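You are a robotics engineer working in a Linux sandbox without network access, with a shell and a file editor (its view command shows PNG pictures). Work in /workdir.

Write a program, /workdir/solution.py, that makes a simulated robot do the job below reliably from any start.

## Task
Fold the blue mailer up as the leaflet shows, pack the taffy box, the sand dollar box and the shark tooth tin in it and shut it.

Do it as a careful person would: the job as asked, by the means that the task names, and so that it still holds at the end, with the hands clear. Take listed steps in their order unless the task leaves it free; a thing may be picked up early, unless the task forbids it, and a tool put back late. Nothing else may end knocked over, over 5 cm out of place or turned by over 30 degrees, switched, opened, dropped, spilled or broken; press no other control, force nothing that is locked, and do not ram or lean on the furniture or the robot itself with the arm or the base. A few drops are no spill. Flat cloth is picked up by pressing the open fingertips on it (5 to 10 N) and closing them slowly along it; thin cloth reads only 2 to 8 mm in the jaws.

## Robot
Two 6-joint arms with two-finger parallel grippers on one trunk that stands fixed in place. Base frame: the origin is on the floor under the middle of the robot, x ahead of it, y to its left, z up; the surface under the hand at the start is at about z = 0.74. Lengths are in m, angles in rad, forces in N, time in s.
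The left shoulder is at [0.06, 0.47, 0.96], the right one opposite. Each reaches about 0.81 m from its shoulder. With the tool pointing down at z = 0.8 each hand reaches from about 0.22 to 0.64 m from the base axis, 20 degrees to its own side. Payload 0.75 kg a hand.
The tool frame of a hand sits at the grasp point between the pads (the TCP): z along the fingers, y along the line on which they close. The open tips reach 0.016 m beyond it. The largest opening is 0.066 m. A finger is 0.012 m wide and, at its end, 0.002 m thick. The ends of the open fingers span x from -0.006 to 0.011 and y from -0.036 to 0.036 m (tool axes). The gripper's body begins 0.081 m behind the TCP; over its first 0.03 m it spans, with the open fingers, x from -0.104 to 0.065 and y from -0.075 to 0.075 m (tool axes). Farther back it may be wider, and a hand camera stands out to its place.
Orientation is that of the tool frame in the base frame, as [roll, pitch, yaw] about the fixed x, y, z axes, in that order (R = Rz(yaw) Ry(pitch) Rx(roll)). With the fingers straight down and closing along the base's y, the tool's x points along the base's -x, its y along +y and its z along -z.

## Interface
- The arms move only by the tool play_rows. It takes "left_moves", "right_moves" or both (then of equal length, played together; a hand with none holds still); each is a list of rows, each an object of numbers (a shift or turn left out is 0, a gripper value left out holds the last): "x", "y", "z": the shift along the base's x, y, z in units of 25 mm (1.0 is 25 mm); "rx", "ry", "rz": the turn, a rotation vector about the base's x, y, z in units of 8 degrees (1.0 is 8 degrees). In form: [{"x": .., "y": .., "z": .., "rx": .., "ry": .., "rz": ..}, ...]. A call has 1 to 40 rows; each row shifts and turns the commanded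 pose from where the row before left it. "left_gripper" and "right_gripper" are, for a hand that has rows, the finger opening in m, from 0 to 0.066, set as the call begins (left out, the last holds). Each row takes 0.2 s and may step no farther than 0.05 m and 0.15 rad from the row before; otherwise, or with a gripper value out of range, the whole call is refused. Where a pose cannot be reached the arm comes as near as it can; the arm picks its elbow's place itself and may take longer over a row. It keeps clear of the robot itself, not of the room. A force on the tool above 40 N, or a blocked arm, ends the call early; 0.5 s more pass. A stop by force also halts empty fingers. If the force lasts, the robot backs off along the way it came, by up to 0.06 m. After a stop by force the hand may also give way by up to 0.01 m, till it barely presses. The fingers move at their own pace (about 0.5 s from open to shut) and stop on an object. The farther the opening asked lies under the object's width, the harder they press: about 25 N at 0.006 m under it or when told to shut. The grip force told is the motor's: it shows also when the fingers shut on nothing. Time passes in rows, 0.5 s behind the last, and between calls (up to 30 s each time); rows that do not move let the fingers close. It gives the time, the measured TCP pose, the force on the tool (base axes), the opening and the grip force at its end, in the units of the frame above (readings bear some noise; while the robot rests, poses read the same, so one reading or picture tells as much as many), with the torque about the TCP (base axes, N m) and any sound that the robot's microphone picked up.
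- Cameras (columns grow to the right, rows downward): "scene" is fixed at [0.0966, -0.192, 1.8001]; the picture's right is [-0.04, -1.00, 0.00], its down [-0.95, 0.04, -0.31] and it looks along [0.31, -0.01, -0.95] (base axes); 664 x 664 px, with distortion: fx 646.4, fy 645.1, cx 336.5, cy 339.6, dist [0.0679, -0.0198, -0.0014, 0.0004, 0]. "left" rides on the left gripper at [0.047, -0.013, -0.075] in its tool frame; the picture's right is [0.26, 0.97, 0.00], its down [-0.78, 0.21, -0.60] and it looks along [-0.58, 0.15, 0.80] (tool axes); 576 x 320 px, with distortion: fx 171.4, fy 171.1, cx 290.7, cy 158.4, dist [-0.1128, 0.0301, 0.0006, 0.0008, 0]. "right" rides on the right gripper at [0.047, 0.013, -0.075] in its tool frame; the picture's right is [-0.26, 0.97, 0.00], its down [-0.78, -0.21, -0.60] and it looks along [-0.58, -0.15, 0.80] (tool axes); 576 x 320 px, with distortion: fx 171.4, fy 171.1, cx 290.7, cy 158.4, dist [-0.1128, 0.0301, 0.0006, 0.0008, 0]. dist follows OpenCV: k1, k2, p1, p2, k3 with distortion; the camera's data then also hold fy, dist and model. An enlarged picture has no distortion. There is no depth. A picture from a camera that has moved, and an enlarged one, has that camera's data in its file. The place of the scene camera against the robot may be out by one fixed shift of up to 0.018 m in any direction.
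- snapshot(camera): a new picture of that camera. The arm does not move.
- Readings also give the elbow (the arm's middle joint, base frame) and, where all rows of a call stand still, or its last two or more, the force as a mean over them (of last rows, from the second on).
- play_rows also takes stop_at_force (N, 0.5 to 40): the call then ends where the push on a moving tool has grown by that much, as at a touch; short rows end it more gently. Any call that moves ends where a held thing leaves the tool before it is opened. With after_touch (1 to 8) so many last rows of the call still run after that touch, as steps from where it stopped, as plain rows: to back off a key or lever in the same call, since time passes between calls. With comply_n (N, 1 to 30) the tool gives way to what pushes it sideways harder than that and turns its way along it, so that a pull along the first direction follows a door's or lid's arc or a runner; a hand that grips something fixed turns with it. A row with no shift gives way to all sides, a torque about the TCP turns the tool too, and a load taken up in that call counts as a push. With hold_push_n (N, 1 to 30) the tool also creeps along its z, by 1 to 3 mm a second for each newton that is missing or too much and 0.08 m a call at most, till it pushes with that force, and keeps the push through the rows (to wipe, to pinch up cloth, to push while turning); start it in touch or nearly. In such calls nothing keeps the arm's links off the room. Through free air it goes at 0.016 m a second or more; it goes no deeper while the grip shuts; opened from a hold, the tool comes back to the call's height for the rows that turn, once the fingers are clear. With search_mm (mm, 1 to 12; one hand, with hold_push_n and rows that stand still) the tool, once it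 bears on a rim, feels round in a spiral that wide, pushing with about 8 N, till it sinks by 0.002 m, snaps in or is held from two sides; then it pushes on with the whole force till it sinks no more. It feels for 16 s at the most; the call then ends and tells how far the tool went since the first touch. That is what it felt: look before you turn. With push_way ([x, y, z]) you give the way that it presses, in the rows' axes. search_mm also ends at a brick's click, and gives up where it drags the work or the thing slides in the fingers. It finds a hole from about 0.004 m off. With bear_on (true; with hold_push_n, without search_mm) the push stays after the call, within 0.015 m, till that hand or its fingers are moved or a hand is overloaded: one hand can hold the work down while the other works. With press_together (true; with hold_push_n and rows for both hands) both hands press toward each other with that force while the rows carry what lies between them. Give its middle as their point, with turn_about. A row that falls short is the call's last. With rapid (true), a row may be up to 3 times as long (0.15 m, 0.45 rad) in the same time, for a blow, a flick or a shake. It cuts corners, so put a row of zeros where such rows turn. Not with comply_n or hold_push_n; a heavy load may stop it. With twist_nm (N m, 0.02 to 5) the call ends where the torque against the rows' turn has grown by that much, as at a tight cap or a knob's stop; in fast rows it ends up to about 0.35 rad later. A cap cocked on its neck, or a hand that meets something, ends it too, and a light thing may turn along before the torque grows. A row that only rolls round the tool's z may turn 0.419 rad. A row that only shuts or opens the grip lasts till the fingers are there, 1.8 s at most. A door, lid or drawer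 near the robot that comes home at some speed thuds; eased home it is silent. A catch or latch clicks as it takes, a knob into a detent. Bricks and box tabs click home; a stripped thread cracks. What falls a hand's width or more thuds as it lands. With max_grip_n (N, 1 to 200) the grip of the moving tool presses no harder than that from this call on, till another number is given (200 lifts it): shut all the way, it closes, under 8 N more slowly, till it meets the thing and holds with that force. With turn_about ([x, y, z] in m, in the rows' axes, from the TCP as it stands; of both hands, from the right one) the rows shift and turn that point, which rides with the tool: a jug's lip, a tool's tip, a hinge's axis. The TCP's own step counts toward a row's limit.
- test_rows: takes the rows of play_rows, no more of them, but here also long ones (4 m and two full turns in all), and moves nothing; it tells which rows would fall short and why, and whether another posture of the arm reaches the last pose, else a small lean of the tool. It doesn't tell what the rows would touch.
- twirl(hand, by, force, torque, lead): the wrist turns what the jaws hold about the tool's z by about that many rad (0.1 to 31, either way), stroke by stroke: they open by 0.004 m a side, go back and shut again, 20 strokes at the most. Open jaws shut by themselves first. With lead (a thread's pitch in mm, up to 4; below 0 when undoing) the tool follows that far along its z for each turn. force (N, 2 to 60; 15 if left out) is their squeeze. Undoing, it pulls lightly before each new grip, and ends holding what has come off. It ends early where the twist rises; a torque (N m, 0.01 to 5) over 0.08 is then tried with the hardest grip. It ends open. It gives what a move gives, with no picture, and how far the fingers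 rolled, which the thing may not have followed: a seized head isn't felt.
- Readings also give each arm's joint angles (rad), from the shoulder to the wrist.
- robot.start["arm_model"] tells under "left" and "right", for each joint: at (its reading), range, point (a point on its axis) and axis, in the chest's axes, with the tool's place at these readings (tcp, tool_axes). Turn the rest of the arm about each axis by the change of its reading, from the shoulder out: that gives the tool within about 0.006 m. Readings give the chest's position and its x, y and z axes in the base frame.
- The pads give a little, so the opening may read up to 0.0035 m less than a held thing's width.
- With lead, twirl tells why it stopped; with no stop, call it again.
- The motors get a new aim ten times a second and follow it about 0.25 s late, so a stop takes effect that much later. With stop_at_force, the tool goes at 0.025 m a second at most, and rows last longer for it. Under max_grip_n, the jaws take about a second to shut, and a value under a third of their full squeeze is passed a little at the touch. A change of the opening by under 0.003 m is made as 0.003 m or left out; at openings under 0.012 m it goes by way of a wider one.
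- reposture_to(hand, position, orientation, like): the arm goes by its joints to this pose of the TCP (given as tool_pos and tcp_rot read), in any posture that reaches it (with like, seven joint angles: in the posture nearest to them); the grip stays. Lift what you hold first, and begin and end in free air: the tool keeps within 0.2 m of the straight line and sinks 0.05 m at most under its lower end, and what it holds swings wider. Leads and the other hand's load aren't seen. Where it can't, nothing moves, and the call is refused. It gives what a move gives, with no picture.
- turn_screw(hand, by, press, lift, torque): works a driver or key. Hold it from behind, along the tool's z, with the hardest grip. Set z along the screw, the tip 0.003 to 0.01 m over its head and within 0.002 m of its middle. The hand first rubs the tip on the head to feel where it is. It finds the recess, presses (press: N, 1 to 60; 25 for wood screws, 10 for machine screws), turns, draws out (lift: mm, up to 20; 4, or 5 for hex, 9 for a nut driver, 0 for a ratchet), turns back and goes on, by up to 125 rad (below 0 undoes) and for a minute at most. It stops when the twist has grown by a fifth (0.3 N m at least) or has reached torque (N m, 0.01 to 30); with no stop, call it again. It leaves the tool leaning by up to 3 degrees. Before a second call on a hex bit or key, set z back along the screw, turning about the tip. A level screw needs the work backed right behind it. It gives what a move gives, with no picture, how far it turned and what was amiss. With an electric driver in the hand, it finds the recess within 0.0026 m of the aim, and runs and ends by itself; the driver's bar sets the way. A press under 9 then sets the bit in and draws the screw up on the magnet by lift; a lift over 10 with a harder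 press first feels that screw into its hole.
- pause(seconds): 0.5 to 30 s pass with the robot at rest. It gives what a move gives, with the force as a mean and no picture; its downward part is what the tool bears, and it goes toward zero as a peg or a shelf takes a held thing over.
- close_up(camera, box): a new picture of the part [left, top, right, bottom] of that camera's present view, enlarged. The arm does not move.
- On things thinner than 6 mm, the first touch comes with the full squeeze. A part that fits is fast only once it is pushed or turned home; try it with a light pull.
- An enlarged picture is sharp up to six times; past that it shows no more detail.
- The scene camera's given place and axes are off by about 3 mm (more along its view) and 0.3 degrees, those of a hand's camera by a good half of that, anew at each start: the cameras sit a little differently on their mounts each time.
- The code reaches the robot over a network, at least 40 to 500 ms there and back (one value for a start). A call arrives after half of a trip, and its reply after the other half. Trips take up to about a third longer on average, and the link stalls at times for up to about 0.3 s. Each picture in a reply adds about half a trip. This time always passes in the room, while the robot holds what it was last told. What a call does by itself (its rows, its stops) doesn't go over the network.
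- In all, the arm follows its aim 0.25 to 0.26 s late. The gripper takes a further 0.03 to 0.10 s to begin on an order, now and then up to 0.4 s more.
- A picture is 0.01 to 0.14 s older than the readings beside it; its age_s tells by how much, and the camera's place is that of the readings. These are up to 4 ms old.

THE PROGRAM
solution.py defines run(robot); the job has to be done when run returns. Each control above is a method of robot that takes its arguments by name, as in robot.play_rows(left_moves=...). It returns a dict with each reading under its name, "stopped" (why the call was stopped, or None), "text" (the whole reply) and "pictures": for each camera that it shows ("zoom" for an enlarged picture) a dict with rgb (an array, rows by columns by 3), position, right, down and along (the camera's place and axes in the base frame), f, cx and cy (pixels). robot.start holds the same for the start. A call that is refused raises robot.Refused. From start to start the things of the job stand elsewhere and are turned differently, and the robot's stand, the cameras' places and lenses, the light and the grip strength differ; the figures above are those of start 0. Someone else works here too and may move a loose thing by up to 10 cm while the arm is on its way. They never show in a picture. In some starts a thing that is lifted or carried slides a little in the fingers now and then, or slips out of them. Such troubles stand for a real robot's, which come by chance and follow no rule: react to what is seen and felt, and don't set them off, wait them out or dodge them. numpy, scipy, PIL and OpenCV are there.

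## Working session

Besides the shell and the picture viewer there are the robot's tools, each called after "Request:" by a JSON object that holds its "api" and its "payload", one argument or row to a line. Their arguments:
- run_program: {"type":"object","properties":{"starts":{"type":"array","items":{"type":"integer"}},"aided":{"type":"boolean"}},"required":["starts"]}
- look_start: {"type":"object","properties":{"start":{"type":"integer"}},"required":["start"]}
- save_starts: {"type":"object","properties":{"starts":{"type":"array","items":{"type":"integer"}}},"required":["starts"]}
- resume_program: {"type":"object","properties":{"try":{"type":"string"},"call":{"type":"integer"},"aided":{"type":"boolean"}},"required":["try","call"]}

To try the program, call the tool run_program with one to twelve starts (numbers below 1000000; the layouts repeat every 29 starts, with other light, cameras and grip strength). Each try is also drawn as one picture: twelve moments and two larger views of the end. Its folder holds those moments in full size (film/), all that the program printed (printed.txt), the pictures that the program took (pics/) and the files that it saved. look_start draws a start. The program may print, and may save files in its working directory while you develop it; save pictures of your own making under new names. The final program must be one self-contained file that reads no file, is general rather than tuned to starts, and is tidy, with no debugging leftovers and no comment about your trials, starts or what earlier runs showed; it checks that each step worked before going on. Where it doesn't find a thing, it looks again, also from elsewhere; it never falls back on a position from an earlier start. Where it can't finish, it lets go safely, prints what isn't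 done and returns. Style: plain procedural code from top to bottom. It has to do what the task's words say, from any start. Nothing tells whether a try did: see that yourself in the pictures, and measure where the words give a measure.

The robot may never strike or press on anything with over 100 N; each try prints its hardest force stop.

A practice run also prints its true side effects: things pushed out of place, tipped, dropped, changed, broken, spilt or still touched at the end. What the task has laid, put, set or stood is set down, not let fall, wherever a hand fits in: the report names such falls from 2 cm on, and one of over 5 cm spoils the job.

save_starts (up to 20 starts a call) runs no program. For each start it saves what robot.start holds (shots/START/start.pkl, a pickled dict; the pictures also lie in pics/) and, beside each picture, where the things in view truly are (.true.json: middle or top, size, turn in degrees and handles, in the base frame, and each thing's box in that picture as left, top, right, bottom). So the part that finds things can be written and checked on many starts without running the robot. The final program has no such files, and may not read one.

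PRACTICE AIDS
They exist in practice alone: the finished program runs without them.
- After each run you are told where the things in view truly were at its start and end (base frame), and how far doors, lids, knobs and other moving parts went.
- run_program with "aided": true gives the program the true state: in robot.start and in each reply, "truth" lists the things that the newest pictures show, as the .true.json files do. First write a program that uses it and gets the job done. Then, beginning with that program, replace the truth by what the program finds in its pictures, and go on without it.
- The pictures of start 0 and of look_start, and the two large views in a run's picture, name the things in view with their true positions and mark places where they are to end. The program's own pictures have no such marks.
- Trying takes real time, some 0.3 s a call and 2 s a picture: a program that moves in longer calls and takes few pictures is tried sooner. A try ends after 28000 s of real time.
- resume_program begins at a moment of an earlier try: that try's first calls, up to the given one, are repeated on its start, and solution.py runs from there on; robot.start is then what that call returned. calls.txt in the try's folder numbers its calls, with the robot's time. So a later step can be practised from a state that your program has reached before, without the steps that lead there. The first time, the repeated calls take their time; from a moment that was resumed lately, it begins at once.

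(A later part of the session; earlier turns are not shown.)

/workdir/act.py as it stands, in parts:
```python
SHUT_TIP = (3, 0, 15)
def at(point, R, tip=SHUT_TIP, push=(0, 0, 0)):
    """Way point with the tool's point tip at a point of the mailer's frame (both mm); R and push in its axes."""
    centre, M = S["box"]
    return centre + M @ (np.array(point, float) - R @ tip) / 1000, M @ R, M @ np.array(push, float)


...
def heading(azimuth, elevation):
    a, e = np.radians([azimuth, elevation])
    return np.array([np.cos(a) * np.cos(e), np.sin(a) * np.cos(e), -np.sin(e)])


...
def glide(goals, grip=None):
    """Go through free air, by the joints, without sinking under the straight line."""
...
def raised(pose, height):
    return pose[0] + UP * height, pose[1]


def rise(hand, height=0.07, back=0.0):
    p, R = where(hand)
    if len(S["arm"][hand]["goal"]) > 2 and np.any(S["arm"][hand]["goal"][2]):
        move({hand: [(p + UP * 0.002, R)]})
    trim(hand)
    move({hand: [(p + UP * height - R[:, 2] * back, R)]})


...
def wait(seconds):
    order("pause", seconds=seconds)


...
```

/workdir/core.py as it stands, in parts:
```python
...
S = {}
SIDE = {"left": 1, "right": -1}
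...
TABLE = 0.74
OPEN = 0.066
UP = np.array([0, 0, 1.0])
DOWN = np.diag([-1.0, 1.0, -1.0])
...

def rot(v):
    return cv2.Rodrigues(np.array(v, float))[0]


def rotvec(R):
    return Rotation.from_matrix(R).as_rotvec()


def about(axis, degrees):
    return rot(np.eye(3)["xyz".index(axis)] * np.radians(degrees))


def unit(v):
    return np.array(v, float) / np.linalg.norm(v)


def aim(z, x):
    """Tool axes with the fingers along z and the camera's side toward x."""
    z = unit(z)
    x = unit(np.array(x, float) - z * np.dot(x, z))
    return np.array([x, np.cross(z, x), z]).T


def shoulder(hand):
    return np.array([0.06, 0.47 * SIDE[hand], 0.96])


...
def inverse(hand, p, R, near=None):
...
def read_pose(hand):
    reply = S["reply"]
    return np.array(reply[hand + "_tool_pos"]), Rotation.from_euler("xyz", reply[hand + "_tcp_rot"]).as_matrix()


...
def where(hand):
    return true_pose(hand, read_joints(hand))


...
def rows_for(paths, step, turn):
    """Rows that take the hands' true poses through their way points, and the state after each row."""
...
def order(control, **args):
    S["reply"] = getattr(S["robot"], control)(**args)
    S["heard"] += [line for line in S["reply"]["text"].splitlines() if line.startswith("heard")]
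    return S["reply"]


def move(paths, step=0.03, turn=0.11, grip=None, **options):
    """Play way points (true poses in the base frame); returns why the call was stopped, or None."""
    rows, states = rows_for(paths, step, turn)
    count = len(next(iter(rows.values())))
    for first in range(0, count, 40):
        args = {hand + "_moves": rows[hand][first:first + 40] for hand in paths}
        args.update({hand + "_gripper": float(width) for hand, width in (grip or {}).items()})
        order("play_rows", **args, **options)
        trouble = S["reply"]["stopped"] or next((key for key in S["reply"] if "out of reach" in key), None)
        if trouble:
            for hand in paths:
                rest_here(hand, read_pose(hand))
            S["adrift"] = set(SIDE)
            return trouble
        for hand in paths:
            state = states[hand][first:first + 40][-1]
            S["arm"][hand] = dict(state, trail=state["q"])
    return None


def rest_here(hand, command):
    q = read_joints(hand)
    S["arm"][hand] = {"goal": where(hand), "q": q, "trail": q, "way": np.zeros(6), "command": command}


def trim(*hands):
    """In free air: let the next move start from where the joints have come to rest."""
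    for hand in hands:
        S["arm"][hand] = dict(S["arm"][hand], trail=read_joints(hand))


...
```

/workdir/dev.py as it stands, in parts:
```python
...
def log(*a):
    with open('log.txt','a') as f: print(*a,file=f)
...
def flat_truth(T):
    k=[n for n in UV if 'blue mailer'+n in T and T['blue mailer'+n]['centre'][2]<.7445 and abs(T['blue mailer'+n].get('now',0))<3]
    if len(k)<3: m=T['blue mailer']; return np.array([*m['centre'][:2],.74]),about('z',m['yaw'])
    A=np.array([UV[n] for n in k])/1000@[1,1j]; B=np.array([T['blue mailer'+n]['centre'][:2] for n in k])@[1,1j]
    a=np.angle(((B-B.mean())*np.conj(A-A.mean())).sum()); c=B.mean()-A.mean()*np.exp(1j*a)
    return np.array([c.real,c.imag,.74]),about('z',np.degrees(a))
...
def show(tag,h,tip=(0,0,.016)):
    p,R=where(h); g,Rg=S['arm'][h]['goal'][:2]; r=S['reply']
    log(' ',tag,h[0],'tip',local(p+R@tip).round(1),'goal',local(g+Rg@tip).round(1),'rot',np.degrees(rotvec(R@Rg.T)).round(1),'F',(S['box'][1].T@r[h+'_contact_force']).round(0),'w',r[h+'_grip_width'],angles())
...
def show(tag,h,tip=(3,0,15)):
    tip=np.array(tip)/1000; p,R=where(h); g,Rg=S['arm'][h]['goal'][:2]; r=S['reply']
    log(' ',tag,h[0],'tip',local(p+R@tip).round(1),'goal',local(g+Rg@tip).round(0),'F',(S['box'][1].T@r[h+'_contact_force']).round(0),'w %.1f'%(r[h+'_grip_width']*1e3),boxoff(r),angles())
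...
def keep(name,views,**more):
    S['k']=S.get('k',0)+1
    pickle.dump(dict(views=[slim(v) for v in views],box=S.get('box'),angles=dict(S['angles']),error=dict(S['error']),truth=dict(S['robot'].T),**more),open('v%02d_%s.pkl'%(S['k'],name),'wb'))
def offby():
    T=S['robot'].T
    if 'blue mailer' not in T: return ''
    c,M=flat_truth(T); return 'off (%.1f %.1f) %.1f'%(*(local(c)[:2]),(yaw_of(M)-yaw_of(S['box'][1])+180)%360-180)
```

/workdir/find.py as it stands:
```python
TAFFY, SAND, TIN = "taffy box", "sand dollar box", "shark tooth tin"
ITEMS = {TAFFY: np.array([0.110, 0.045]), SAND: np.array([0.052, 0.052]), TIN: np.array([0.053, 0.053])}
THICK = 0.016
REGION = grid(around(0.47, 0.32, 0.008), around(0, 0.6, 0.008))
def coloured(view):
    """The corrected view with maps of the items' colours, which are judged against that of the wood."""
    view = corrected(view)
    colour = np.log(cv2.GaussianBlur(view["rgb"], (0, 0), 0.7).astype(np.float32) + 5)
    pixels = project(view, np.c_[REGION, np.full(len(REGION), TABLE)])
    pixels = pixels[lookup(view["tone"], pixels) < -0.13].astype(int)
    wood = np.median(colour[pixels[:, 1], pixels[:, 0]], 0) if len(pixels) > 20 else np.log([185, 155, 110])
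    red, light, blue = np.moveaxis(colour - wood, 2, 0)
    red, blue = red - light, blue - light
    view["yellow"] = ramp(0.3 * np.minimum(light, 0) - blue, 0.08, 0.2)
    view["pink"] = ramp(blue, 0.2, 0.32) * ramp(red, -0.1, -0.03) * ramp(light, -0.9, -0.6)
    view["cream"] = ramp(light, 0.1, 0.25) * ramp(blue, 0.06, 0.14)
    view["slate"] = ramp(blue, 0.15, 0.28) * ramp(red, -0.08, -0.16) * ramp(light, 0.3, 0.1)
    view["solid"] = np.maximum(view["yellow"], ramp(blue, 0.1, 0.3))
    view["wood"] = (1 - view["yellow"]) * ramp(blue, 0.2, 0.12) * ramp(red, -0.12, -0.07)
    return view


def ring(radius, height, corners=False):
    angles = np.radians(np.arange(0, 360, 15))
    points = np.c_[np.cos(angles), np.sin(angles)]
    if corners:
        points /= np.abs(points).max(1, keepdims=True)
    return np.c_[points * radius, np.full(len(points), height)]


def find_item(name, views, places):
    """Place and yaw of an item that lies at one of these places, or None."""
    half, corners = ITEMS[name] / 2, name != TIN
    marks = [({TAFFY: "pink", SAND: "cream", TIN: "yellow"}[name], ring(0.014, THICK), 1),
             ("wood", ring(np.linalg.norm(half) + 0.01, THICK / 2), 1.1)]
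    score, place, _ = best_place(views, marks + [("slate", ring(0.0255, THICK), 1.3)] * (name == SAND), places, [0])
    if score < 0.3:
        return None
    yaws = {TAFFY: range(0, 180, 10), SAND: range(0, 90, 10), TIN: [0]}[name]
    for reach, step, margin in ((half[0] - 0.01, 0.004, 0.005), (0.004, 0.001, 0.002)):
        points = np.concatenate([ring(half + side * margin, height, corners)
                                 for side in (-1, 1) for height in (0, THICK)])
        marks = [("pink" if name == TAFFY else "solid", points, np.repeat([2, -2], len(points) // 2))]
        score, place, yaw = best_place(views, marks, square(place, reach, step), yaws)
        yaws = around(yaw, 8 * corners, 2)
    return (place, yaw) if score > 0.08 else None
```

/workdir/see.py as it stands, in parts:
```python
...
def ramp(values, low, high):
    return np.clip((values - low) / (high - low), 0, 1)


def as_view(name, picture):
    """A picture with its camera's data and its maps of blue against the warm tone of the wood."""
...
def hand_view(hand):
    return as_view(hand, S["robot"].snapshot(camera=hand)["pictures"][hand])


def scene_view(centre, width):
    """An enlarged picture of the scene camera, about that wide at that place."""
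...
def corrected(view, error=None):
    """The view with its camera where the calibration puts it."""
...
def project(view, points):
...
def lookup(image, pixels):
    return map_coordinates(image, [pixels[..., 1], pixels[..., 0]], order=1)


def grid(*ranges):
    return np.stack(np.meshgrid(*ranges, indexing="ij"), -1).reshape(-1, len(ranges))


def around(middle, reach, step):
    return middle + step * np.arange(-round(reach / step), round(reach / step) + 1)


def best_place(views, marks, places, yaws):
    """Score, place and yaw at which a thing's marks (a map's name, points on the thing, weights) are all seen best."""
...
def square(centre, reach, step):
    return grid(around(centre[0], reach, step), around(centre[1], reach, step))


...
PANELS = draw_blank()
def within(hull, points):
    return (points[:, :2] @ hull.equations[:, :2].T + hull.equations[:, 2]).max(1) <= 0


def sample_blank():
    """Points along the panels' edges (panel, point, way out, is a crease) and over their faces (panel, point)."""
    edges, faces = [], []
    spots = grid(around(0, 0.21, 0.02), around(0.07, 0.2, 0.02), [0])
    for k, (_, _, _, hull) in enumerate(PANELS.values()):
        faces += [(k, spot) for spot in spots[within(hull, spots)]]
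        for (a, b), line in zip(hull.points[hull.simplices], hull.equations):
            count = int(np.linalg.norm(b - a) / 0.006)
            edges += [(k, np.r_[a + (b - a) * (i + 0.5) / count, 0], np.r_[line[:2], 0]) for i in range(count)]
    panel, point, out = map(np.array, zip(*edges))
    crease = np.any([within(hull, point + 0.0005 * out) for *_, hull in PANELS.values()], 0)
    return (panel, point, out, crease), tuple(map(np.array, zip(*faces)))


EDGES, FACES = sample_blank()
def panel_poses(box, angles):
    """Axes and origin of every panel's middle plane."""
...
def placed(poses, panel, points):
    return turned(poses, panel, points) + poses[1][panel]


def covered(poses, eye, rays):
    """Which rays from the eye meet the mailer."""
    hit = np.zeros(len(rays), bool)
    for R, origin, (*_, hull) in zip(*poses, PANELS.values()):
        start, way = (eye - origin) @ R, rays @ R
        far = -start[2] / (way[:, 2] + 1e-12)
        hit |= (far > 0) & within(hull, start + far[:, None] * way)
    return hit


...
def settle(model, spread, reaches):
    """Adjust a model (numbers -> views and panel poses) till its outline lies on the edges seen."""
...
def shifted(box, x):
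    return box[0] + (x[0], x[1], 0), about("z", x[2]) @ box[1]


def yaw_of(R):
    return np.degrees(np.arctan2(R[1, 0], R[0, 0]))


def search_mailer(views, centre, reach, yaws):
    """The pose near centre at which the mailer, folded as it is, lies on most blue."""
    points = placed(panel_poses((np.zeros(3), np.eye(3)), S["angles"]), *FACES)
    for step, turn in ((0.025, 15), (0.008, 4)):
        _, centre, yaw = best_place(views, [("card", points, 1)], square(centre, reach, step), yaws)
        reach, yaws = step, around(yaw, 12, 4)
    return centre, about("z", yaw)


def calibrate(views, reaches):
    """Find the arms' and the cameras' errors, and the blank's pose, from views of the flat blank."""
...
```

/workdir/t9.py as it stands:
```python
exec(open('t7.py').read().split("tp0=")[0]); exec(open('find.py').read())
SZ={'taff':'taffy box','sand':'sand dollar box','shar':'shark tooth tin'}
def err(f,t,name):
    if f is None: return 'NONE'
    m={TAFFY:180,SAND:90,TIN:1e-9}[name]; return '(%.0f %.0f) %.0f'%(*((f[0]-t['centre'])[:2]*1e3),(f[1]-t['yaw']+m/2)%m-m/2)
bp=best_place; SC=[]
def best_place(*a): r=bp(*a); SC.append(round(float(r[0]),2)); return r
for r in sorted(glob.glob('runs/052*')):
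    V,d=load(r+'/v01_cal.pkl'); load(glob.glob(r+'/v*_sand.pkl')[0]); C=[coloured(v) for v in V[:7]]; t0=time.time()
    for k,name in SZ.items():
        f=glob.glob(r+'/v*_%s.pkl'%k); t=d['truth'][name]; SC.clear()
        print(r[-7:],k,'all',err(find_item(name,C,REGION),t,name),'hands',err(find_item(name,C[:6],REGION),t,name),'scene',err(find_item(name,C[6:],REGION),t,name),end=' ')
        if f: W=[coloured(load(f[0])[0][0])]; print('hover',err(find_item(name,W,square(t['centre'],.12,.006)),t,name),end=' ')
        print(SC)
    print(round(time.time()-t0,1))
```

```bash
cd /workdir && grep -H -E "STOP|SHORT" runs/04[3-9]*/log.txt runs/05[01]*/log.txt | cut -c1-200; cat runs/050*/log.txt | cut -c1-190; grep -E "^(up|off|back|carried|gripped|  (carried|gripped|upright|done|front|back|off))" runs/043*/log.txt | cut -c1-200
```

```text
runs/047_start219/log.txt:  SHORT call 359 left  row 1 (row 1: the arm would meet the robot's body; short by 0.008 m and 0.0 rad)
runs/047_start219/log.txt:  SHORT call 360 left  row 1 (row 1: the arm would meet the robot's body; short by 0.005 m and 0.0 rad)
runs/047_start219/log.txt:  SHORT call 361 left  row 1 (row 1: the arm would meet the robot's body; short by 0.009 m and 0.017 rad)
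runs/048_start219/log.txt:  SHORT call 362 left  row 4 (row 4: the arm can't take that pose from this posture; short by 0.008 m and 0.07 rad)
runs/049_start219/log.txt:  STOP call 357 stopped in row 1 (left hand): the held thing left the tool; the commanded pose is now the measured one
runs/049_start219/log.txt:  STOP call 367 stopped in row 2 (left hand): the held thing left the tool; the commanded pose is now the measured one
  lid95 l tip [  2.5  45.5 146.6] goal [  0.  52. 148.] F [12. 16. -3.] w 0.0 box(-0 -1 2 y0 t0) B=91 F=90 Lid=6.3 Tuck=60 lT=95 lW=100 rFE=89 rI=91 rO=90 rT=88 rW=100
  lid120 l tip [  0.9   9.5 134.7] goal [  0.  13. 136.] F [12. 13. -1.] w 0.0 box(-0 -1 2 y0 t0) B=91 F=90 Lid=31 Tuck=60 lT=95 lW=100 rFE=89 rI=91 rO=90 rT=88 rW=100
  lid145 l tip [ -1.5 -16.8 107.3] goal [  0. -15. 111.] F [9. 9. 2.] w 0.0 box(-0 -1 1 y0 t0) B=91 F=90 Lid=56 Tuck=60 lT=95 lW=100 rFE=89 rI=91 rO=90 rT=88 rW=100
  lid175 l tip [ -2.5 -30.8  68.5] goal [  0. -32.  70.] F [3. 2. 6.] w 0.0 box(-0 -1 1 y0 t0) F=90 Lid=84 Tuck=58 lFE=89 lT=95 lW=100 rFE=89 rI=91 rO=90 rT=88 rW=100
  up l tip [ -2.6  44.6 144.9] goal [  0.  44. 147.] F [ -9. -11.   0.] w 0.0 box(-0 -1 2 y0 t0) B=91 F=90 Lid=51 Tuck=55 lT=95 lW=100 rFE=89 rI=91 rO=90 rT=88 rW=100
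None box d(-0 -1 2) yaw 0 tilt 0 B=91 F=90 Lid=51 Tuck=55 lI=84 lW=100 rFE=89 rI=91 rO=90 rT=88 rW=100
CKPT Lo 352
  tuck143/55 l tip [ -0.9 -63.7 106.8] goal [  0. -63. 109.] F [-3. -0.  2.] w 57.3 box(0 0 2 y0 t0) B=91 F=90 Lid=54 Tuck=58 lT=95 lW=100 rFE=89 rI=91 rO=90 rT=88 rW=100
  tuck135/76 l tip [ -1.8 -51.5 109.5] goal [  0. -51. 113.] F [-13.  -7.   0.] w 57.4 box(0 0 2 y0 t0) B=90 F=90 Lid=50 Tuck=73 lT=95 lW=100 rFE=89 rI=91 rO=90 rT=88 rW=100
  tuck138/90 l tip [ -2.4 -46.2  97.7] goal [  0. -48. 100.] F [ 3. -2.  5.] w 57.4 box(0 0 1 y0 t0) B=90 F=90 Lid=53 Tuck=93 lT=95 lW=100 rFE=89 rI=91 rO=90 rT=88 rW=100
  tuck141/103 l tip [ -2.5 -43.5  86.1] goal [  0. -43.  90.] F [-9. -9.  3.] w 57.4 box(0 0 1 y0 t0) B=90 F=90 Lid=58 Tuck=105 lT=95 lW=100 rFE=89 rI=91 rO=90 rT=88 rW=100
  tuck143/116 l tip [ -7.4 -22.3  84.2] goal [  0. -36.  84.] F [-10.  -8.   3.] w 57.6 box(2 17 2 y-11 t0) B=89 F=90 Lid=60 Tuck=109 lT=95 lW=100 rFE=89 rI=91 rO=90 rT=88 rW=100
  tuck150/116 l tip [ -7.8 -24.2  72.8] goal [  0. -38.  73.] F [ 2. -1.  6.] w 57.4 box(2 17 2 y-11 t0) B=89 F=90 Lid=67 Tuck=110 lT=95 lW=100 rFE=89 rI=91 rO=90 rT=88 rW=100
  tuck157/114 l tip [ -8.2 -27.   60.5] goal [  0. -41.  61.] F [ 2. -1.  5.] w 57.4 box(2 17 2 y-11 t0) B=89 F=90 Lid=74 Tuck=105 lT=95 lW=100 rFE=89 rI=91 rO=90 rT=88 rW=100
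  lid82 l tip [-4.4  0.1 78. ] goal [-0. -2. 82.] F [15.  8. -3.] w 57.4 box(2 17 2 y-11 t0) F=90 Lid=76 Tuck=100 lFE=89 lT=95 lW=100 rFE=89 rI=91 rO=90 rT=88 rW=100
  lid80 l tip [-4.1 -9.3 74.4] goal [ -0. -12.  80.] F [14.  7. -4.] w 57.4 box(2 17 2 y-11 t0) F=90 Lid=80 Tuck=98 lFE=89 lT=95 lW=100 rFE=89 rI=91 rO=90 rT=88 rW=100
  lid72 l tip [ -5.3 -16.3  66.2] goal [ -0. -20.  72.] F [4. 2. 5.] w 57.6 box(2 17 1 y-11 t0) F=90 Lid=86 Tuck=94 lFE=89 lT=95 lW=100 rFE=89 rI=91 rO=90 rT=88 rW=100
  lid64 l tip [ -6.1 -19.7  57.2] goal [ -0. -22.  64.] F [5. 2. 6.] w 57.6 box(2 17 1 y-11 t0) F=89 Lid=92 Tuck=88 lFE=89 lT=95 lW=100 rFE=89 rI=91 rO=90 rT=88 rW=100
  lid59 l tip [ -6.  -19.6  57.1] goal [ -0. -22.  59.] F [-6. -2. 12.] w 57.6 box(2 17 1 y-11 t0) F=89 Lid=92 Tuck=88 lFE=89 lT=95 lW=100 rFE=89 rI=91 rO=90 rT=88 rW=100
  held l tip [ -5.9 -19.6  57. ] goal [ -0. -22.  59.] F [-5. -1. 14.] w 57.8 box(3 17 1 y-11 t0) F=89 Lid=92 Tuck=88 lFE=89 lT=95 lW=100 rFE=89 rI=91 rO=90 rT=88 rW=100
  off l tip [-11.5 -47.3 124.2] goal [-11. -46. 126.] F [ 0. -1. -6.] w 57.3 box(3 17 2 y-11 t0) B=91 F=89 Lid=92 Tuck=88 lFE=89 lT=95 rFE=89 rI=91 rO=90 rT=88 rW=100
in box d(3 17 2) yaw -11 tilt 0 B=91 F=89 Lid=92 Tuck=88 lFE=89 lT=95 rFE=89 rI=91 rO=90 rT=88 rW=100
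CKPT In 370
end box d(4 17 2) yaw -11 tilt 0 F=89 Lid=92 Tuck=88 lFE=89 lT=95 lW=100 rFE=89 rI=91 rO=90 rT=88 rW=100
  off r tip [  1.  222.9 163.3] goal [ -0. 222. 164.] F [-12.  -3.  -4.] w 36.0 box(-0 0 1 y-0 t0) B=26 F=51 Lid=9.0 Tuck=1.4 lFE=-7.1 rFE=-7.1
  back r tip [  0.4 250.3  58.6] goal [ -0. 250.  60.] F [ -8.  -2. -10.] w 0.0 box(-0 0 1 y-0 t0) B=84 F=51 Lid=-25 lBE=-19 lFE=-7.1 rBE=-19 rFE=-7.1
  upright l tip [  0.2 -15.6   3.1] goal [ -0. -15.   3.] F [ 5. -9. 14.] w 0.0 box(-0 0 1 y-0 t0) B=84 F=71 Lid=-25 lBE=-19 lFE=-14 rBE=-19 rFE=-14
  gripped l tip [ 30.5 -63.7  29.9] goal [ 30. -62.  32.] F [-0.  0.  3.] w 2.2 box(-0 -3 1 y0 t0) B=83 F=70 Lid=-25 lFE=-14 rBE=-19 rFE=-14
  carried l tip [ 29.1 -62.6  30.3] goal [ 30. -62.  32.] F [-16.  -5.   2.] w 2.2 box(-2 -1 2 y0 t0) B=83 F=72 Lid=-25 lFE=-14 rBE=-19 rFE=-14
  back l tip [-104.   -24.2   15.6] goal [-105.  -24.   17.] F [ 6.  6. -8.] w 0.0 box(-0 1 1 y0 t0) B=82 F=78 Lid=-25 lBE=-19 lFE=90 rFE=-14
  back l tip [-105.6   23.6   15.9] goal [-105.   24.   17.] F [-1. -2. -6.] w 0.0 box(-0 0 1 y0 t0) B=76 F=78 Lid=-25 lBE=84 lFE=90 rFE=-14
  back r tip [105.7 -23.9  15. ] goal [105. -24.  17.] F [-6.  6. -9.] w 0.0 box(0 -0 1 y0 t0) B=76 F=79 Lid=-25 lBE=84 lFE=90 rBE=-19 rFE=88
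  back r tip [107.   24.   15.2] goal [105.  24.  17.] F [ 0. -2. -4.] w 0.0 box(0 -0 1 y0 t0) B=76 F=79 Lid=-25 lBE=84 lFE=90 rBE=83 rFE=88
  front r tip [ 73.4 -57.9  29.7] goal [ 72. -58.  30.] F [ 6. -7.  7.] w 0.0 box(0 -0 1 y0 t0) B=76 F=93 Lid=-25 lBE=84 lFE=90 rBE=83 rFE=88
  back r tip [108.9  67.3 107.5] goal [104.  64. 110.] F [-5. 13. -5.] w 0.0 box(0 -0 1 y0 t0) B=93 F=89 Lid=-13 Tuck=1.2 lBE=84 lFE=90 rBE=83 rFE=88 rW=8.3
  done r tip [181.7  20.8  88.2] goal [180.  20.  90.] F [-2. 10. -8.] w 0.0 box(0 -0 1 y0 t0) B=86 F=89 Lid=-21 lBE=84 lFE=90 rBE=83 rFE=88 rW=1.5
  off r tip [87.  -1.4 97.9] goal [ 85.   0. 100.] F [ 0.  1. -7.] w 55.4 box(0 -1 1 y0 t0) B=85 F=89 Lid=-22 lFE=90 rBE=90 rFE=90 rI=108 rO=90 rT=70 rW=1.4
```

```bash
cd /workdir && python3 - <<'EOF'
s=open('core.py').read()
old=s[s.index('def move('):s.index('def rest_here')]
new='''def move(paths, step=0.03, turn=0.11, grip=None, **options):
    """Play way points (true poses in the base frame)."""
    rows, states = rows_for(paths, step, turn)
    count = len(next(iter(rows.values())))
    for first in range(0, count, 40):
        args = {hand + "_moves": rows[hand][first:first + 40] for hand in paths}
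        args.update({hand + "_gripper": float(width) for hand, width in (grip or {}).items()})
        reply = order("play_rows", **args, **options)
        if reply["stopped"] or any("out of reach" in key for key in reply):
            for hand in SIDE if reply["stopped"] else paths:
                rest_here(hand, read_pose(hand))
                S["adrift"].add(hand)
            if reply["stopped"]:
                raise Upset(reply["stopped"])
            return
        for hand in paths:
            state = states[hand][first:first + 40][-1]
            S["arm"][hand] = dict(state, trail=state["q"])


'''
s=s.replace(old,new)
s=s.replace('''def rot(v):''','''class Upset(Exception):
    """A step has gone wrong and may be tried again."""


class GiveUp(Exception):
    """A step can't be done."""


def rot(v):''')
open('core.py','w').write(s)

s=open('see.py').read()
s=s.replace("spots = grid(around(0, 0.21, 0.02), around(0.07, 0.2, 0.02), [0])","spots = grid(around(0, 0.21, 0.01), around(0.075, 0.19, 0.01), [0])")
s=s.replace('''def covered(poses, eye, rays):
    """Which rays from the eye meet the mailer."""
    hit = np.zeros(len(rays), bool)
    for R, origin, (*_, hull) in zip(*poses, PANELS.values()):
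        start, way = (eye - origin) @ R, rays @ R
        far = -start[2] / (way[:, 2] + 1e-12)
        hit |= (far > 0) & within(hull, start + far[:, None] * way)
    return hit
''','''def covered(poses, eye, rays, without=()):
    """Which rays from the eye meet the mailer."""
    hit = np.zeros(len(rays), bool)
    for R, origin, (name, (*_, hull)) in zip(*poses, PANELS.items()):
        if name not in without:
            start, way = (eye - origin) @ R, rays @ R
            far = -start[2] / (way[:, 2] + 1e-12)
            hit |= (far > 0) & within(hull, start + far[:, None] * way)
    return hit
''')
s=s.replace('''*FACES)
    for step''','''*FACES)[::3]
    for step''')
s+='''

def scan_hinge(views, name, expected):
    """The hinge's angle at which its flap accounts best for the blue that the other panels leave over."""
    flap = [name]
    for other, (parent, *_) in PANELS.items():
        flap += [other] * (parent in flap)
    panel, point = (part[np.isin(np.array(list(PANELS))[FACES[0]], flap)] for part in FACES)

    def score(angle):
        poses = panel_poses(S["box"], dict(S["angles"], **{name: angle}))
        spots, normals = placed(poses, panel, point), poses[0][panel][:, :, 2]
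        total = -len(spots) * abs(angle - expected) / 600 - 3 * (spots[:, 2] < TABLE - 0.008).sum()
        for view in views:
            rays = spots - view["position"]
            facing = np.abs((rays * normals).sum(1)) / np.linalg.norm(rays, axis=1)
            total += (lookup(view["card"], project(view, spots)) * facing)[~covered(poses, view["position"], rays, flap)].sum()
        return total

    return max(expected + 6 * np.arange(round((-36 - expected) / 6), round((126 - expected) / 6)), key=score)


def fit_mailer(views, box, angles, changed, loose):
    """Fit the mailer's pose and hinges to the views; returns the share of it that then lies on wood."""
    S["box"], S["angles"] = box, dict(angles)
    for name in changed * min(2, len(changed)):
        S["angles"][name] = scan_hinge(views, name, angles[name])
    free = list(dict.fromkeys(changed + loose))
    bent = lambda x: dict(S["angles"], **{name: S["angles"].get(name, 0) + d for name, d in zip(free, x[3:])})
    x, _, _ = settle(lambda x: (views, panel_poses(shifted(box, x), bent(x))), np.r_[0.015, 0.015, 8, [8] * len(free)],
                     (0.02, 0.015, 0.01, 0.006, 0.004, 0.003, 0.003))
    S["box"], S["angles"] = shifted(box, x), bent(x)
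    spots = placed(panel_poses(S["box"], S["angles"]), *FACES)
    card = np.concatenate([lookup(view["card"], project(view, spots)) for view in views])
    return (1 + (card < -0.5).sum()) / (1 + (np.abs(card) > 0.5).sum())


def look(expected=None, loose=()):
    """Measure the mailer's pose, the hinges that are expected to have changed, and those that are loose."""
    wait(0.5)
    views = [hand_view(hand) for hand in SIDE] + [scene_view(S["box"][0] + S["box"][1] @ (0, 0.05, 0.05), 0.55)]
    keep('look', views, expected=expected, loose=loose)  #dev
    views = [corrected(view) for view in views]
    box, angles, changed = S["box"], dict(S["angles"], **(expected or {})), list(expected or {})
    fits = [(fit_mailer(views, box, angles, changed, list(loose)), S["box"], S["angles"])]
    if fits[0][0] > 0.05:
        S["angles"] = angles
        moved = search_mailer(views, box[0], 0.15, around(yaw_of(box[1]), 60, 15))
        fits.append((fit_mailer(views, moved, angles, changed, list(loose)), S["box"], S["angles"]))
    misfit, S["box"], S["angles"] = min(fits, key=lambda fit: fit[0])
    report(box, [f[0] for f in fits], changed + list(loose))  #dev
    return misfit
'''
open('see.py','w').write(s)

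s=open('find.py').read()
s=s.replace('''view["yellow"] = ramp(0.3 * np.minimum(light, 0) - blue, 0.08, 0.2)''','''view["yellow"] = ramp(0.3 * np.minimum(light, 0) - blue, 0.08, 0.2) * ramp(red, -0.16, -0.1)''')
s=s[:s.index('def find_item')]+'''def item_marks(name, base=0):
    """The marks of an item's top."""
    marks = [({TAFFY: "pink", SAND: "cream", TIN: "yellow"}[name], ring(0.014, base + THICK), 1)]
    return marks + [("slate", ring(0.0255, base + THICK), 1.3)] * (name == SAND)


def find_item(name, views, places):
    """Place and yaw of an item that lies on the table at one of these places, or None."""
    half, corners = ITEMS[name] / 2, name != TIN
    for _ in range(3):
        marks = item_marks(name) + [("wood", ring(np.linalg.norm(half) + 0.01, THICK / 2), 1.1)]
        score, place, _ = best_place(views, marks, places, [0])
        if score < 0.3:
            return None
        places = places[np.linalg.norm(places - place[:2], axis=1) > 0.04]
        yaws = {TAFFY: range(0, 180, 10), SAND: range(0, 90, 10), TIN: [0]}[name]
        for reach, step, margin in ((half[0] - 0.01, 0.004, 0.005), (0.004, 0.001, 0.002)):
            points = np.concatenate([ring(half + side * margin, height, corners)
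                                     for side in (-1, 1) for height in (0, THICK)])
            marks = [("pink" if name == TAFFY else "solid", points, np.repeat([2, -2], len(points) // 2))]
            score, place, yaw = best_place(views, marks, square(place, reach, step), yaws)
            yaws = around(yaw, 8 * corners, 2)
        if score > 0.1:
            return place, yaw
    return None
'''
open('find.py','w').write(s)
EOF
cat > start.py <<'EOF'


def begin(robot):
    S.update(robot=robot, reply=robot.start, arm={}, adrift=set(SIDE), heard=[], angles={}, items={},
             error={"left": np.zeros(18), "right": np.zeros(18), "scene": np.zeros(6)})
    S["scene"] = as_view("scene", robot.start["pictures"]["scene"])
    for hand in SIDE:
        rest_here(hand, read_pose(hand))


def lookout(hand, lean=30):
    """High over the hand's own side of the table, with its camera turned toward the middle."""
    s = SIDE[hand]
    R = aim(heading(-90 * s, 90 - lean), (0, s, 0))
    return np.array([0.39, 0.36 * s, 1.16]) + 0.2 * R[:, 2], R


def withdraw(lean=30):
    glide({hand: lookout(hand, lean) for hand in SIDE}, grip={hand: OPEN for hand in SIDE})


def survey(leans=(-14, 10, 30)):
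    views = []
    for lean in leans:
        withdraw(lean)
        wait(0.5)
        views += [hand_view(hand) for hand in SIDE]
    return views + [scene_view(np.array([0.44, 0, TABLE]), 1.1)]


def close_views(hand):
    """Views of the flat blank from poses of the hand that are spread widely."""
    s, random, views = SIDE[hand], np.random.default_rng(1), []
    middle = np.clip(S["box"][0] + S["box"][1] @ (0, 0.04, 0), (0.36, -0.06, 0), (0.4, 0.06, 1))
    while len(views) < 9:
        p = middle + random.uniform((-0.08, 0.04 * s - 0.1, 0.06), (0.08, 0.04 * s + 0.1, 0.13))
        lean = np.radians(random.uniform(0, 40)) * heading(random.uniform(0, 360), 0)
        R = rot(lean) @ about("z", -s * random.uniform(-15, 85)) @ DOWN
        q = inverse(hand, p, R)
        if q[2] > 0.3 and 0.45 < q[4] < 2 and abs(q[3]) < 1.4 and abs(q[5]) < 2.3 and 0.28 < p[0] - 0.2 * R[0, 2] < 0.5:
            glide({hand: (p, R)})
            wait(0.5)
            views.append(hand_view(hand))
    glide({hand: lookout(hand)})
    return views


def find_blank():
    """Find the blank and calibrate the arms and the cameras on it."""
    for _ in range(3):
        views = survey()
        S["box"] = search_mailer([corrected(view) for view in views], (0.38, 0), 0.25, range(-180, 180, 15))
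        if len(calibrate(views, (0.03, 0.025, 0.02, 0.012, 0.008, 0.005))[0]) < 300:
            continue
        for hand in SIDE:
            rest_here(hand, S["arm"][hand]["command"])
            views += close_views(hand)
        keep('cal', views)  #dev
        miss, matches = calibrate(views, (0.03, 0.025, 0.02, 0.015, 0.012, 0.008, 0.005, 0.003, 0.003))
        for hand in SIDE:
            rest_here(hand, S["arm"][hand]["command"])
        S['gauge'] = flat_truth(S['robot'].T)[0] - S['box'][0] if S['robot'].T else 0  #dev
        log('cal', offby(), np.median(miss).round(2), (miss > 1.5).mean().round(3), sorted(len(m[0]) for m in matches)[:5])  #dev
        if np.median(miss) < 0.55 and sum(len(match[0]) < 30 for match in matches) <= 3:
            return views[:7]
    raise GiveUp("finding the blank")
EOF
cat > items.py <<'EOF'


def strain(hand, p, R):
    """How ill a pose suits the arm; over 1 it is out of bounds."""
    q = inverse(hand, p, R)
    wrist = p - 0.2 * R[:, 2]
    return max(np.linalg.norm(wrist - shoulder(hand)) / 0.588, abs(q[3]) / 2.2, abs(q[5]) / 2.85, q[4] / 2.1,
               1.25 - q[4], 0.22 / max(np.linalg.norm(wrist[:2] - shoulder(hand)[:2]), 0.01), 0.21 / max(wrist[0], 0.01))


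def grasp_pose(place, R, height=0.0):
    return place + (height + 0.006) * UP - R @ SHUT_TIP / 1000, R


def choose_grasp(hand, place, yaws, tilts):
    """Of the axes that can reach an item, those that are upright and keep the hand on its near side; or None."""
    corners = np.array([(0, 75, -85), (0, -75, -85), (65, 0, -80), (-104, 0, -95)]) / 1000
    best = (np.inf, None)
    for yaw, tilt in grid(yaws, tilts):
        R = about("z", yaw) @ about("y", -tilt) @ DOWN
        if max(strain(hand, *grasp_pose(place, R, height)) for height in (0, 0.07)) < 1:
            cost = abs(tilt) + 4 * abs(inverse(hand, *grasp_pose(place, R))[5]) \
                + 600 * max(0, place[0] + (corners @ R[0]).max() - 0.54)
            best = min(best, (cost, R, tilt), key=lambda grasp: grasp[0])
    return best[1:]


def locate(name):
    for leans in ((-14, 10, 30), (-25, 0, 20, 42)):
        if S["items"].get(name) is None:
            views = [coloured(view) for view in survey(leans)]
            S["items"][name] = find_item(name, views, REGION)
    if S["items"][name] is None:
        raise Upset(name + " is not on the table")
    return S["items"][name]


def hand_for(place):
    return "left" if place[1] > 0 else "right"


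def look_closely(name, hand):
    """Look at an item from just above it; true if it still lies where it was taken to lie."""
    place, yaw = S["items"][name]
    wait(0.5)
    view = hand_view(hand)
    keep(name[:4], [view])  #dev
    found = S["items"][name] = find_item(name, [coloured(view)], square(place, 0.12, 0.006))
    log(' ', name, 'seen', found and ((found[0] - place) * 1e3).round(), itemoff(name))  #dev
    return found is not None and np.linalg.norm(found[0] - place) < 0.025


def pull_nearer(name, hand):
    """Press on an item that lies too far off to be grasped, and slide it toward the shoulder."""
    way = unit((shoulder(hand) - S["items"][name][0]) * (1, 1, 0))
    R = aim(-way - UP, UP)
    pose = lambda d, height, force=0: (*grasp_pose(S["items"][name][0] + d * way, R, THICK - 0.005 + height),
                                       force * (0.5 * way * (d > 0) - UP))
    glide({hand: pose(0, 0.05)}, grip={hand: OPEN})
    if look_closely(name, hand):
        move({hand: [pose(0, 0.015), pose(0, 0.008), pose(0, 0.008)]}, grip={hand: 0})
        trim(hand)
        move({hand: [pose(0, 0), pose(0, 0, 3), pose(0.01, 0, 3), pose(0.08, 0, 3), pose(0.08, 0.003)]}, step=0.008)
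        S["items"][name] = S["items"][name][0] + 0.075 * way, S["items"][name][1]
    rise(hand)


def check_held(name, hand):
    if not -0.006 < S["reply"][hand + "_grip_width"] - ITEMS[name][1] < 0.004:
        raise Upset(name + " is not in the fingers")


def pick(name, tilts):
    """Take an item off the table; tilts gives, for a hand, the leans of the tool that will do."""
    for _ in range(6):
        place, yaw = locate(name)
        hand = hand_for(place)
        yaws = yaw + np.arange(0, 360, {TAFFY: 180, SAND: 90, TIN: 15}[name])
        R, *tilt = choose_grasp(hand, place, yaws, tilts(hand))
        if R is None:
            pull_nearer(name, hand)
            continue
        glide({hand: grasp_pose(place, R, 0.07)}, grip={hand: OPEN})
        if not look_closely(name, hand):
            continue
        place, now = S["items"].pop(name)
        period = 180 if name == TAFFY else 90
        twist = (now - yaw + period / 2) % period - period / 2
        if abs(twist) > 20:
            S["items"][name] = place, now
            continue
        R = about("z", twist) @ R
        move({hand: [grasp_pose(place, R, 0.022)]})
        trim(hand)
        move({hand: [grasp_pose(place, R)]}, step=0.008)
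        move({hand: [grasp_pose(place, R)] * 6}, grip={hand: 0}, max_grip_n=9)
        show('gripped', hand)  #dev
        check_held(name, hand)
        move({hand: [grasp_pose(place, R, 0.028)]}, step=0.012)
        check_held(name, hand)
        return hand, R, tilt[0], place
    raise Upset(name + " can't be grasped")


def parking_place(name, hand, views, were):
    """A bare spot of the table on that hand's side, out of the way of the folding."""
    half, s = ITEMS[name].max() / 2, SIDE[hand]
    places = np.c_[REGION, np.full(len(REGION), TABLE)]
    places = places[(s * places[:, 1] > 0.15) & (np.linalg.norm(places - shoulder(hand), axis=1) < 0.62)]
    spots = places[:, None] + np.r_[ring(half + 0.02, 0), ring(half / 2, 0)]
    bare = np.max([lookup(view["wood"], project(view, spots)) for view in views], 0)
    for other, place in were.items():
        bare = np.maximum(bare, np.linalg.norm(spots - place, axis=2) < ITEMS[other].max() / 2 + 0.025)
    in_lane = np.minimum(0.4 + half - s * places[:, 1], 0.09 + half - np.abs(places[:, 0] - 0.375))
    in_sweep = 0.3 + half - np.linalg.norm(places[:, :2] - WORK[:2], axis=1)
    cost = 4 * (1 - bare.mean(1)) + 10 * np.maximum(0, np.maximum(in_lane, in_sweep)) \
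        + np.linalg.norm(places[:, :2] - (0.37, 0.42 * s), axis=1)
    for other, found in S["items"].items():
        if found is not None and other != name:
            cost += 30 * np.maximum(0, half + ITEMS[other].max() / 2 + 0.045 - np.linalg.norm(places - found[0], axis=1))
    return places[cost.argmin()]


def park(name, views, were):
    """Set an item aside, so that there is room to fold."""
    hand, R, tilt, _ = pick(name, lambda hand: range(-35, 36, 5))
    place = parking_place(name, hand, views, were)
    yaws = {TAFFY: (0, 180), SAND: (0, 90, 180, 270), TIN: range(0, 360, 30)}[name]
    R = choose_grasp(hand, place, yaws, [tilt])[0]
    glide({hand: grasp_pose(place, R, 0.03)})
    check_held(name, hand)
    move({hand: [grasp_pose(place, R, 0.01)]})
    trim(hand)
    move({hand: [(*grasp_pose(place, R), -UP)]}, step=0.004)
    move({hand: [grasp_pose(place, R)] * 2}, grip={hand: OPEN}, max_grip_n=200)
    move({hand: [grasp_pose(place, R, 0.07)]})
    S["items"][name] = place, yaw_of(about("z", -90) @ R[:, [1, 0, 2]])
    if not look_closely(name, hand):
        raise Upset(name + " is not where it was put")
    glide({hand: lookout(hand)})


def pack(name):
    """Lay the taffy box on the mailer's floor, the two small things side by side on it."""
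    u, base = {TAFFY: (0, 3), SAND: (-29, 19), TIN: (29, 19)}[name]
    far = lambda hand: np.linalg.norm((at((u, 0, 0), DOWN)[0] - shoulder(hand))[:2]) - 0.572
    hand, R, tilt, _ = pick(name, lambda hand: [-np.clip(300 * far(hand), 0, 15)])
    s = -SIDE[hand]
    R = about("z", 90 - 90 * s) @ about("y", -tilt) @ DOWN
    rise(hand, 0.05)
    glide({hand: at((180 * s, -50, 83), R)})
    move({hand: [at((u, -50, 80), R), at((u, -20, 71), R), at((u, -8, base + 26), R)]}, step=0.02)
    check_held(name, hand)
    trim(hand)
    move({hand: [at((u, -3, base + 10), R), at((u, -2, base + 7), R)]}, step=0.005)
    show('down', hand)  #dev
    opening = min(OPEN, S["reply"][hand + "_grip_width"] + 0.007)
    move({hand: [at((u, -2, base + 8), R)] * 3}, grip={hand: opening}, max_grip_n=200)
    move({hand: [at((u, -3, base + 20), R), at((u, -15, 66), R), at((u, -50, 80), R), at((180 * s, -50, 95), R)]}, step=0.015)
    log(' ', name, truthof(name))  #dev


def slide_blank(goal):
    """Press on two spots of the flat blank and slide it to a pose."""
    centre, M = S["box"]
    spin = rotvec(goal[1] @ M.T)
    spots = np.array([(0, -85, 3), (0, 100, 3), (0, 170, 3)]
                     + [(s * u, v, 3) for s in (-1, 1) for u, v in ((120, 0), (105, -80), (105, 80), (60, 150))]) / 1000
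    paths = {}
    for hand, s in SIDE.items():
        spot = spots[np.linalg.norm(spots @ (rot(spin / 2) @ M).T - (0, 0.13 * s, 0), axis=1).argmin()]
        R = aim(heading(-70 * s, 65), -UP)
        track = np.array([centre + t * (goal[0] - centre) + rot(t * spin) @ M @ spot for t in np.linspace(0, 1, 9)])
        paths[hand] = [(p - R @ (0.008, 0, 0.015), R, 2 * way / max(np.linalg.norm(way), 0.001) - 3 * UP)
                       for p, way in zip(track, np.gradient(track, axis=0))]
    glide({hand: raised(path[0], 0.06) for hand, path in paths.items()}, grip={hand: 0 for hand in SIDE})
    move({hand: [raised(path[0], 0.008)] for hand, path in paths.items()})
    trim(*SIDE)
    move({hand: [path[0][:2], (*path[0][:2], -3 * UP)] for hand, path in paths.items()})
    slip = {hand: (where(hand)[0] - path[0][0]) * (1, 1, 0) for hand, path in paths.items()}
    move({hand: [(p + slip[hand], R, push) for p, R, push in path] for hand, path in paths.items()}, step=0.012)
    S["box"] = goal
    for _ in range(3):
        miss = {hand: (path[-1][0] + slip[hand] - where(hand)[0]) * (1, 1, 0) for hand, path in paths.items()}
        if max(map(np.linalg.norm, miss.values())) < 0.004:
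            break
        now = {hand: S["arm"][hand]["goal"] for hand in SIDE}
        move({hand: [(p + miss[hand], R, push)] for hand, (p, R, push) in now.items()}, step=0.006)
    move({hand: [raised(where(hand), 0.003), raised(where(hand), 0.06)] for hand in SIDE})
EOF
python3 t9.py | grep -E "NONE|15 shar" | cut -c1-110
```

```text
start12 taff all (0 3) 0 hands (1 3) 0 scene NONE hover (2 3) 0 [3.52, 0.93, 0.26, 2.78, 0.85, 0.25, 0.86, 0.1
start12 shar all (5 6) -0 hands (5 6) -0 scene NONE hover (4 5) -0 [4.18, 1.53, 0.45, 4.18, 1.52, 0.45, 0.47, 
start15 shar all (-2 2) -0 hands (-0 2) -0 scene (-2 1) -0 hover (-2 -0) -0 [2.38, 0.23, 0.05, 1.69, 0.9, 0.4,
start21 taff all (6 1) 9 hands (8 -5) -5 scene NONE hover (6 -2) -1 [3.22, 0.67, 0.19, 3.01, 0.61, 0.18, 0.34,
```

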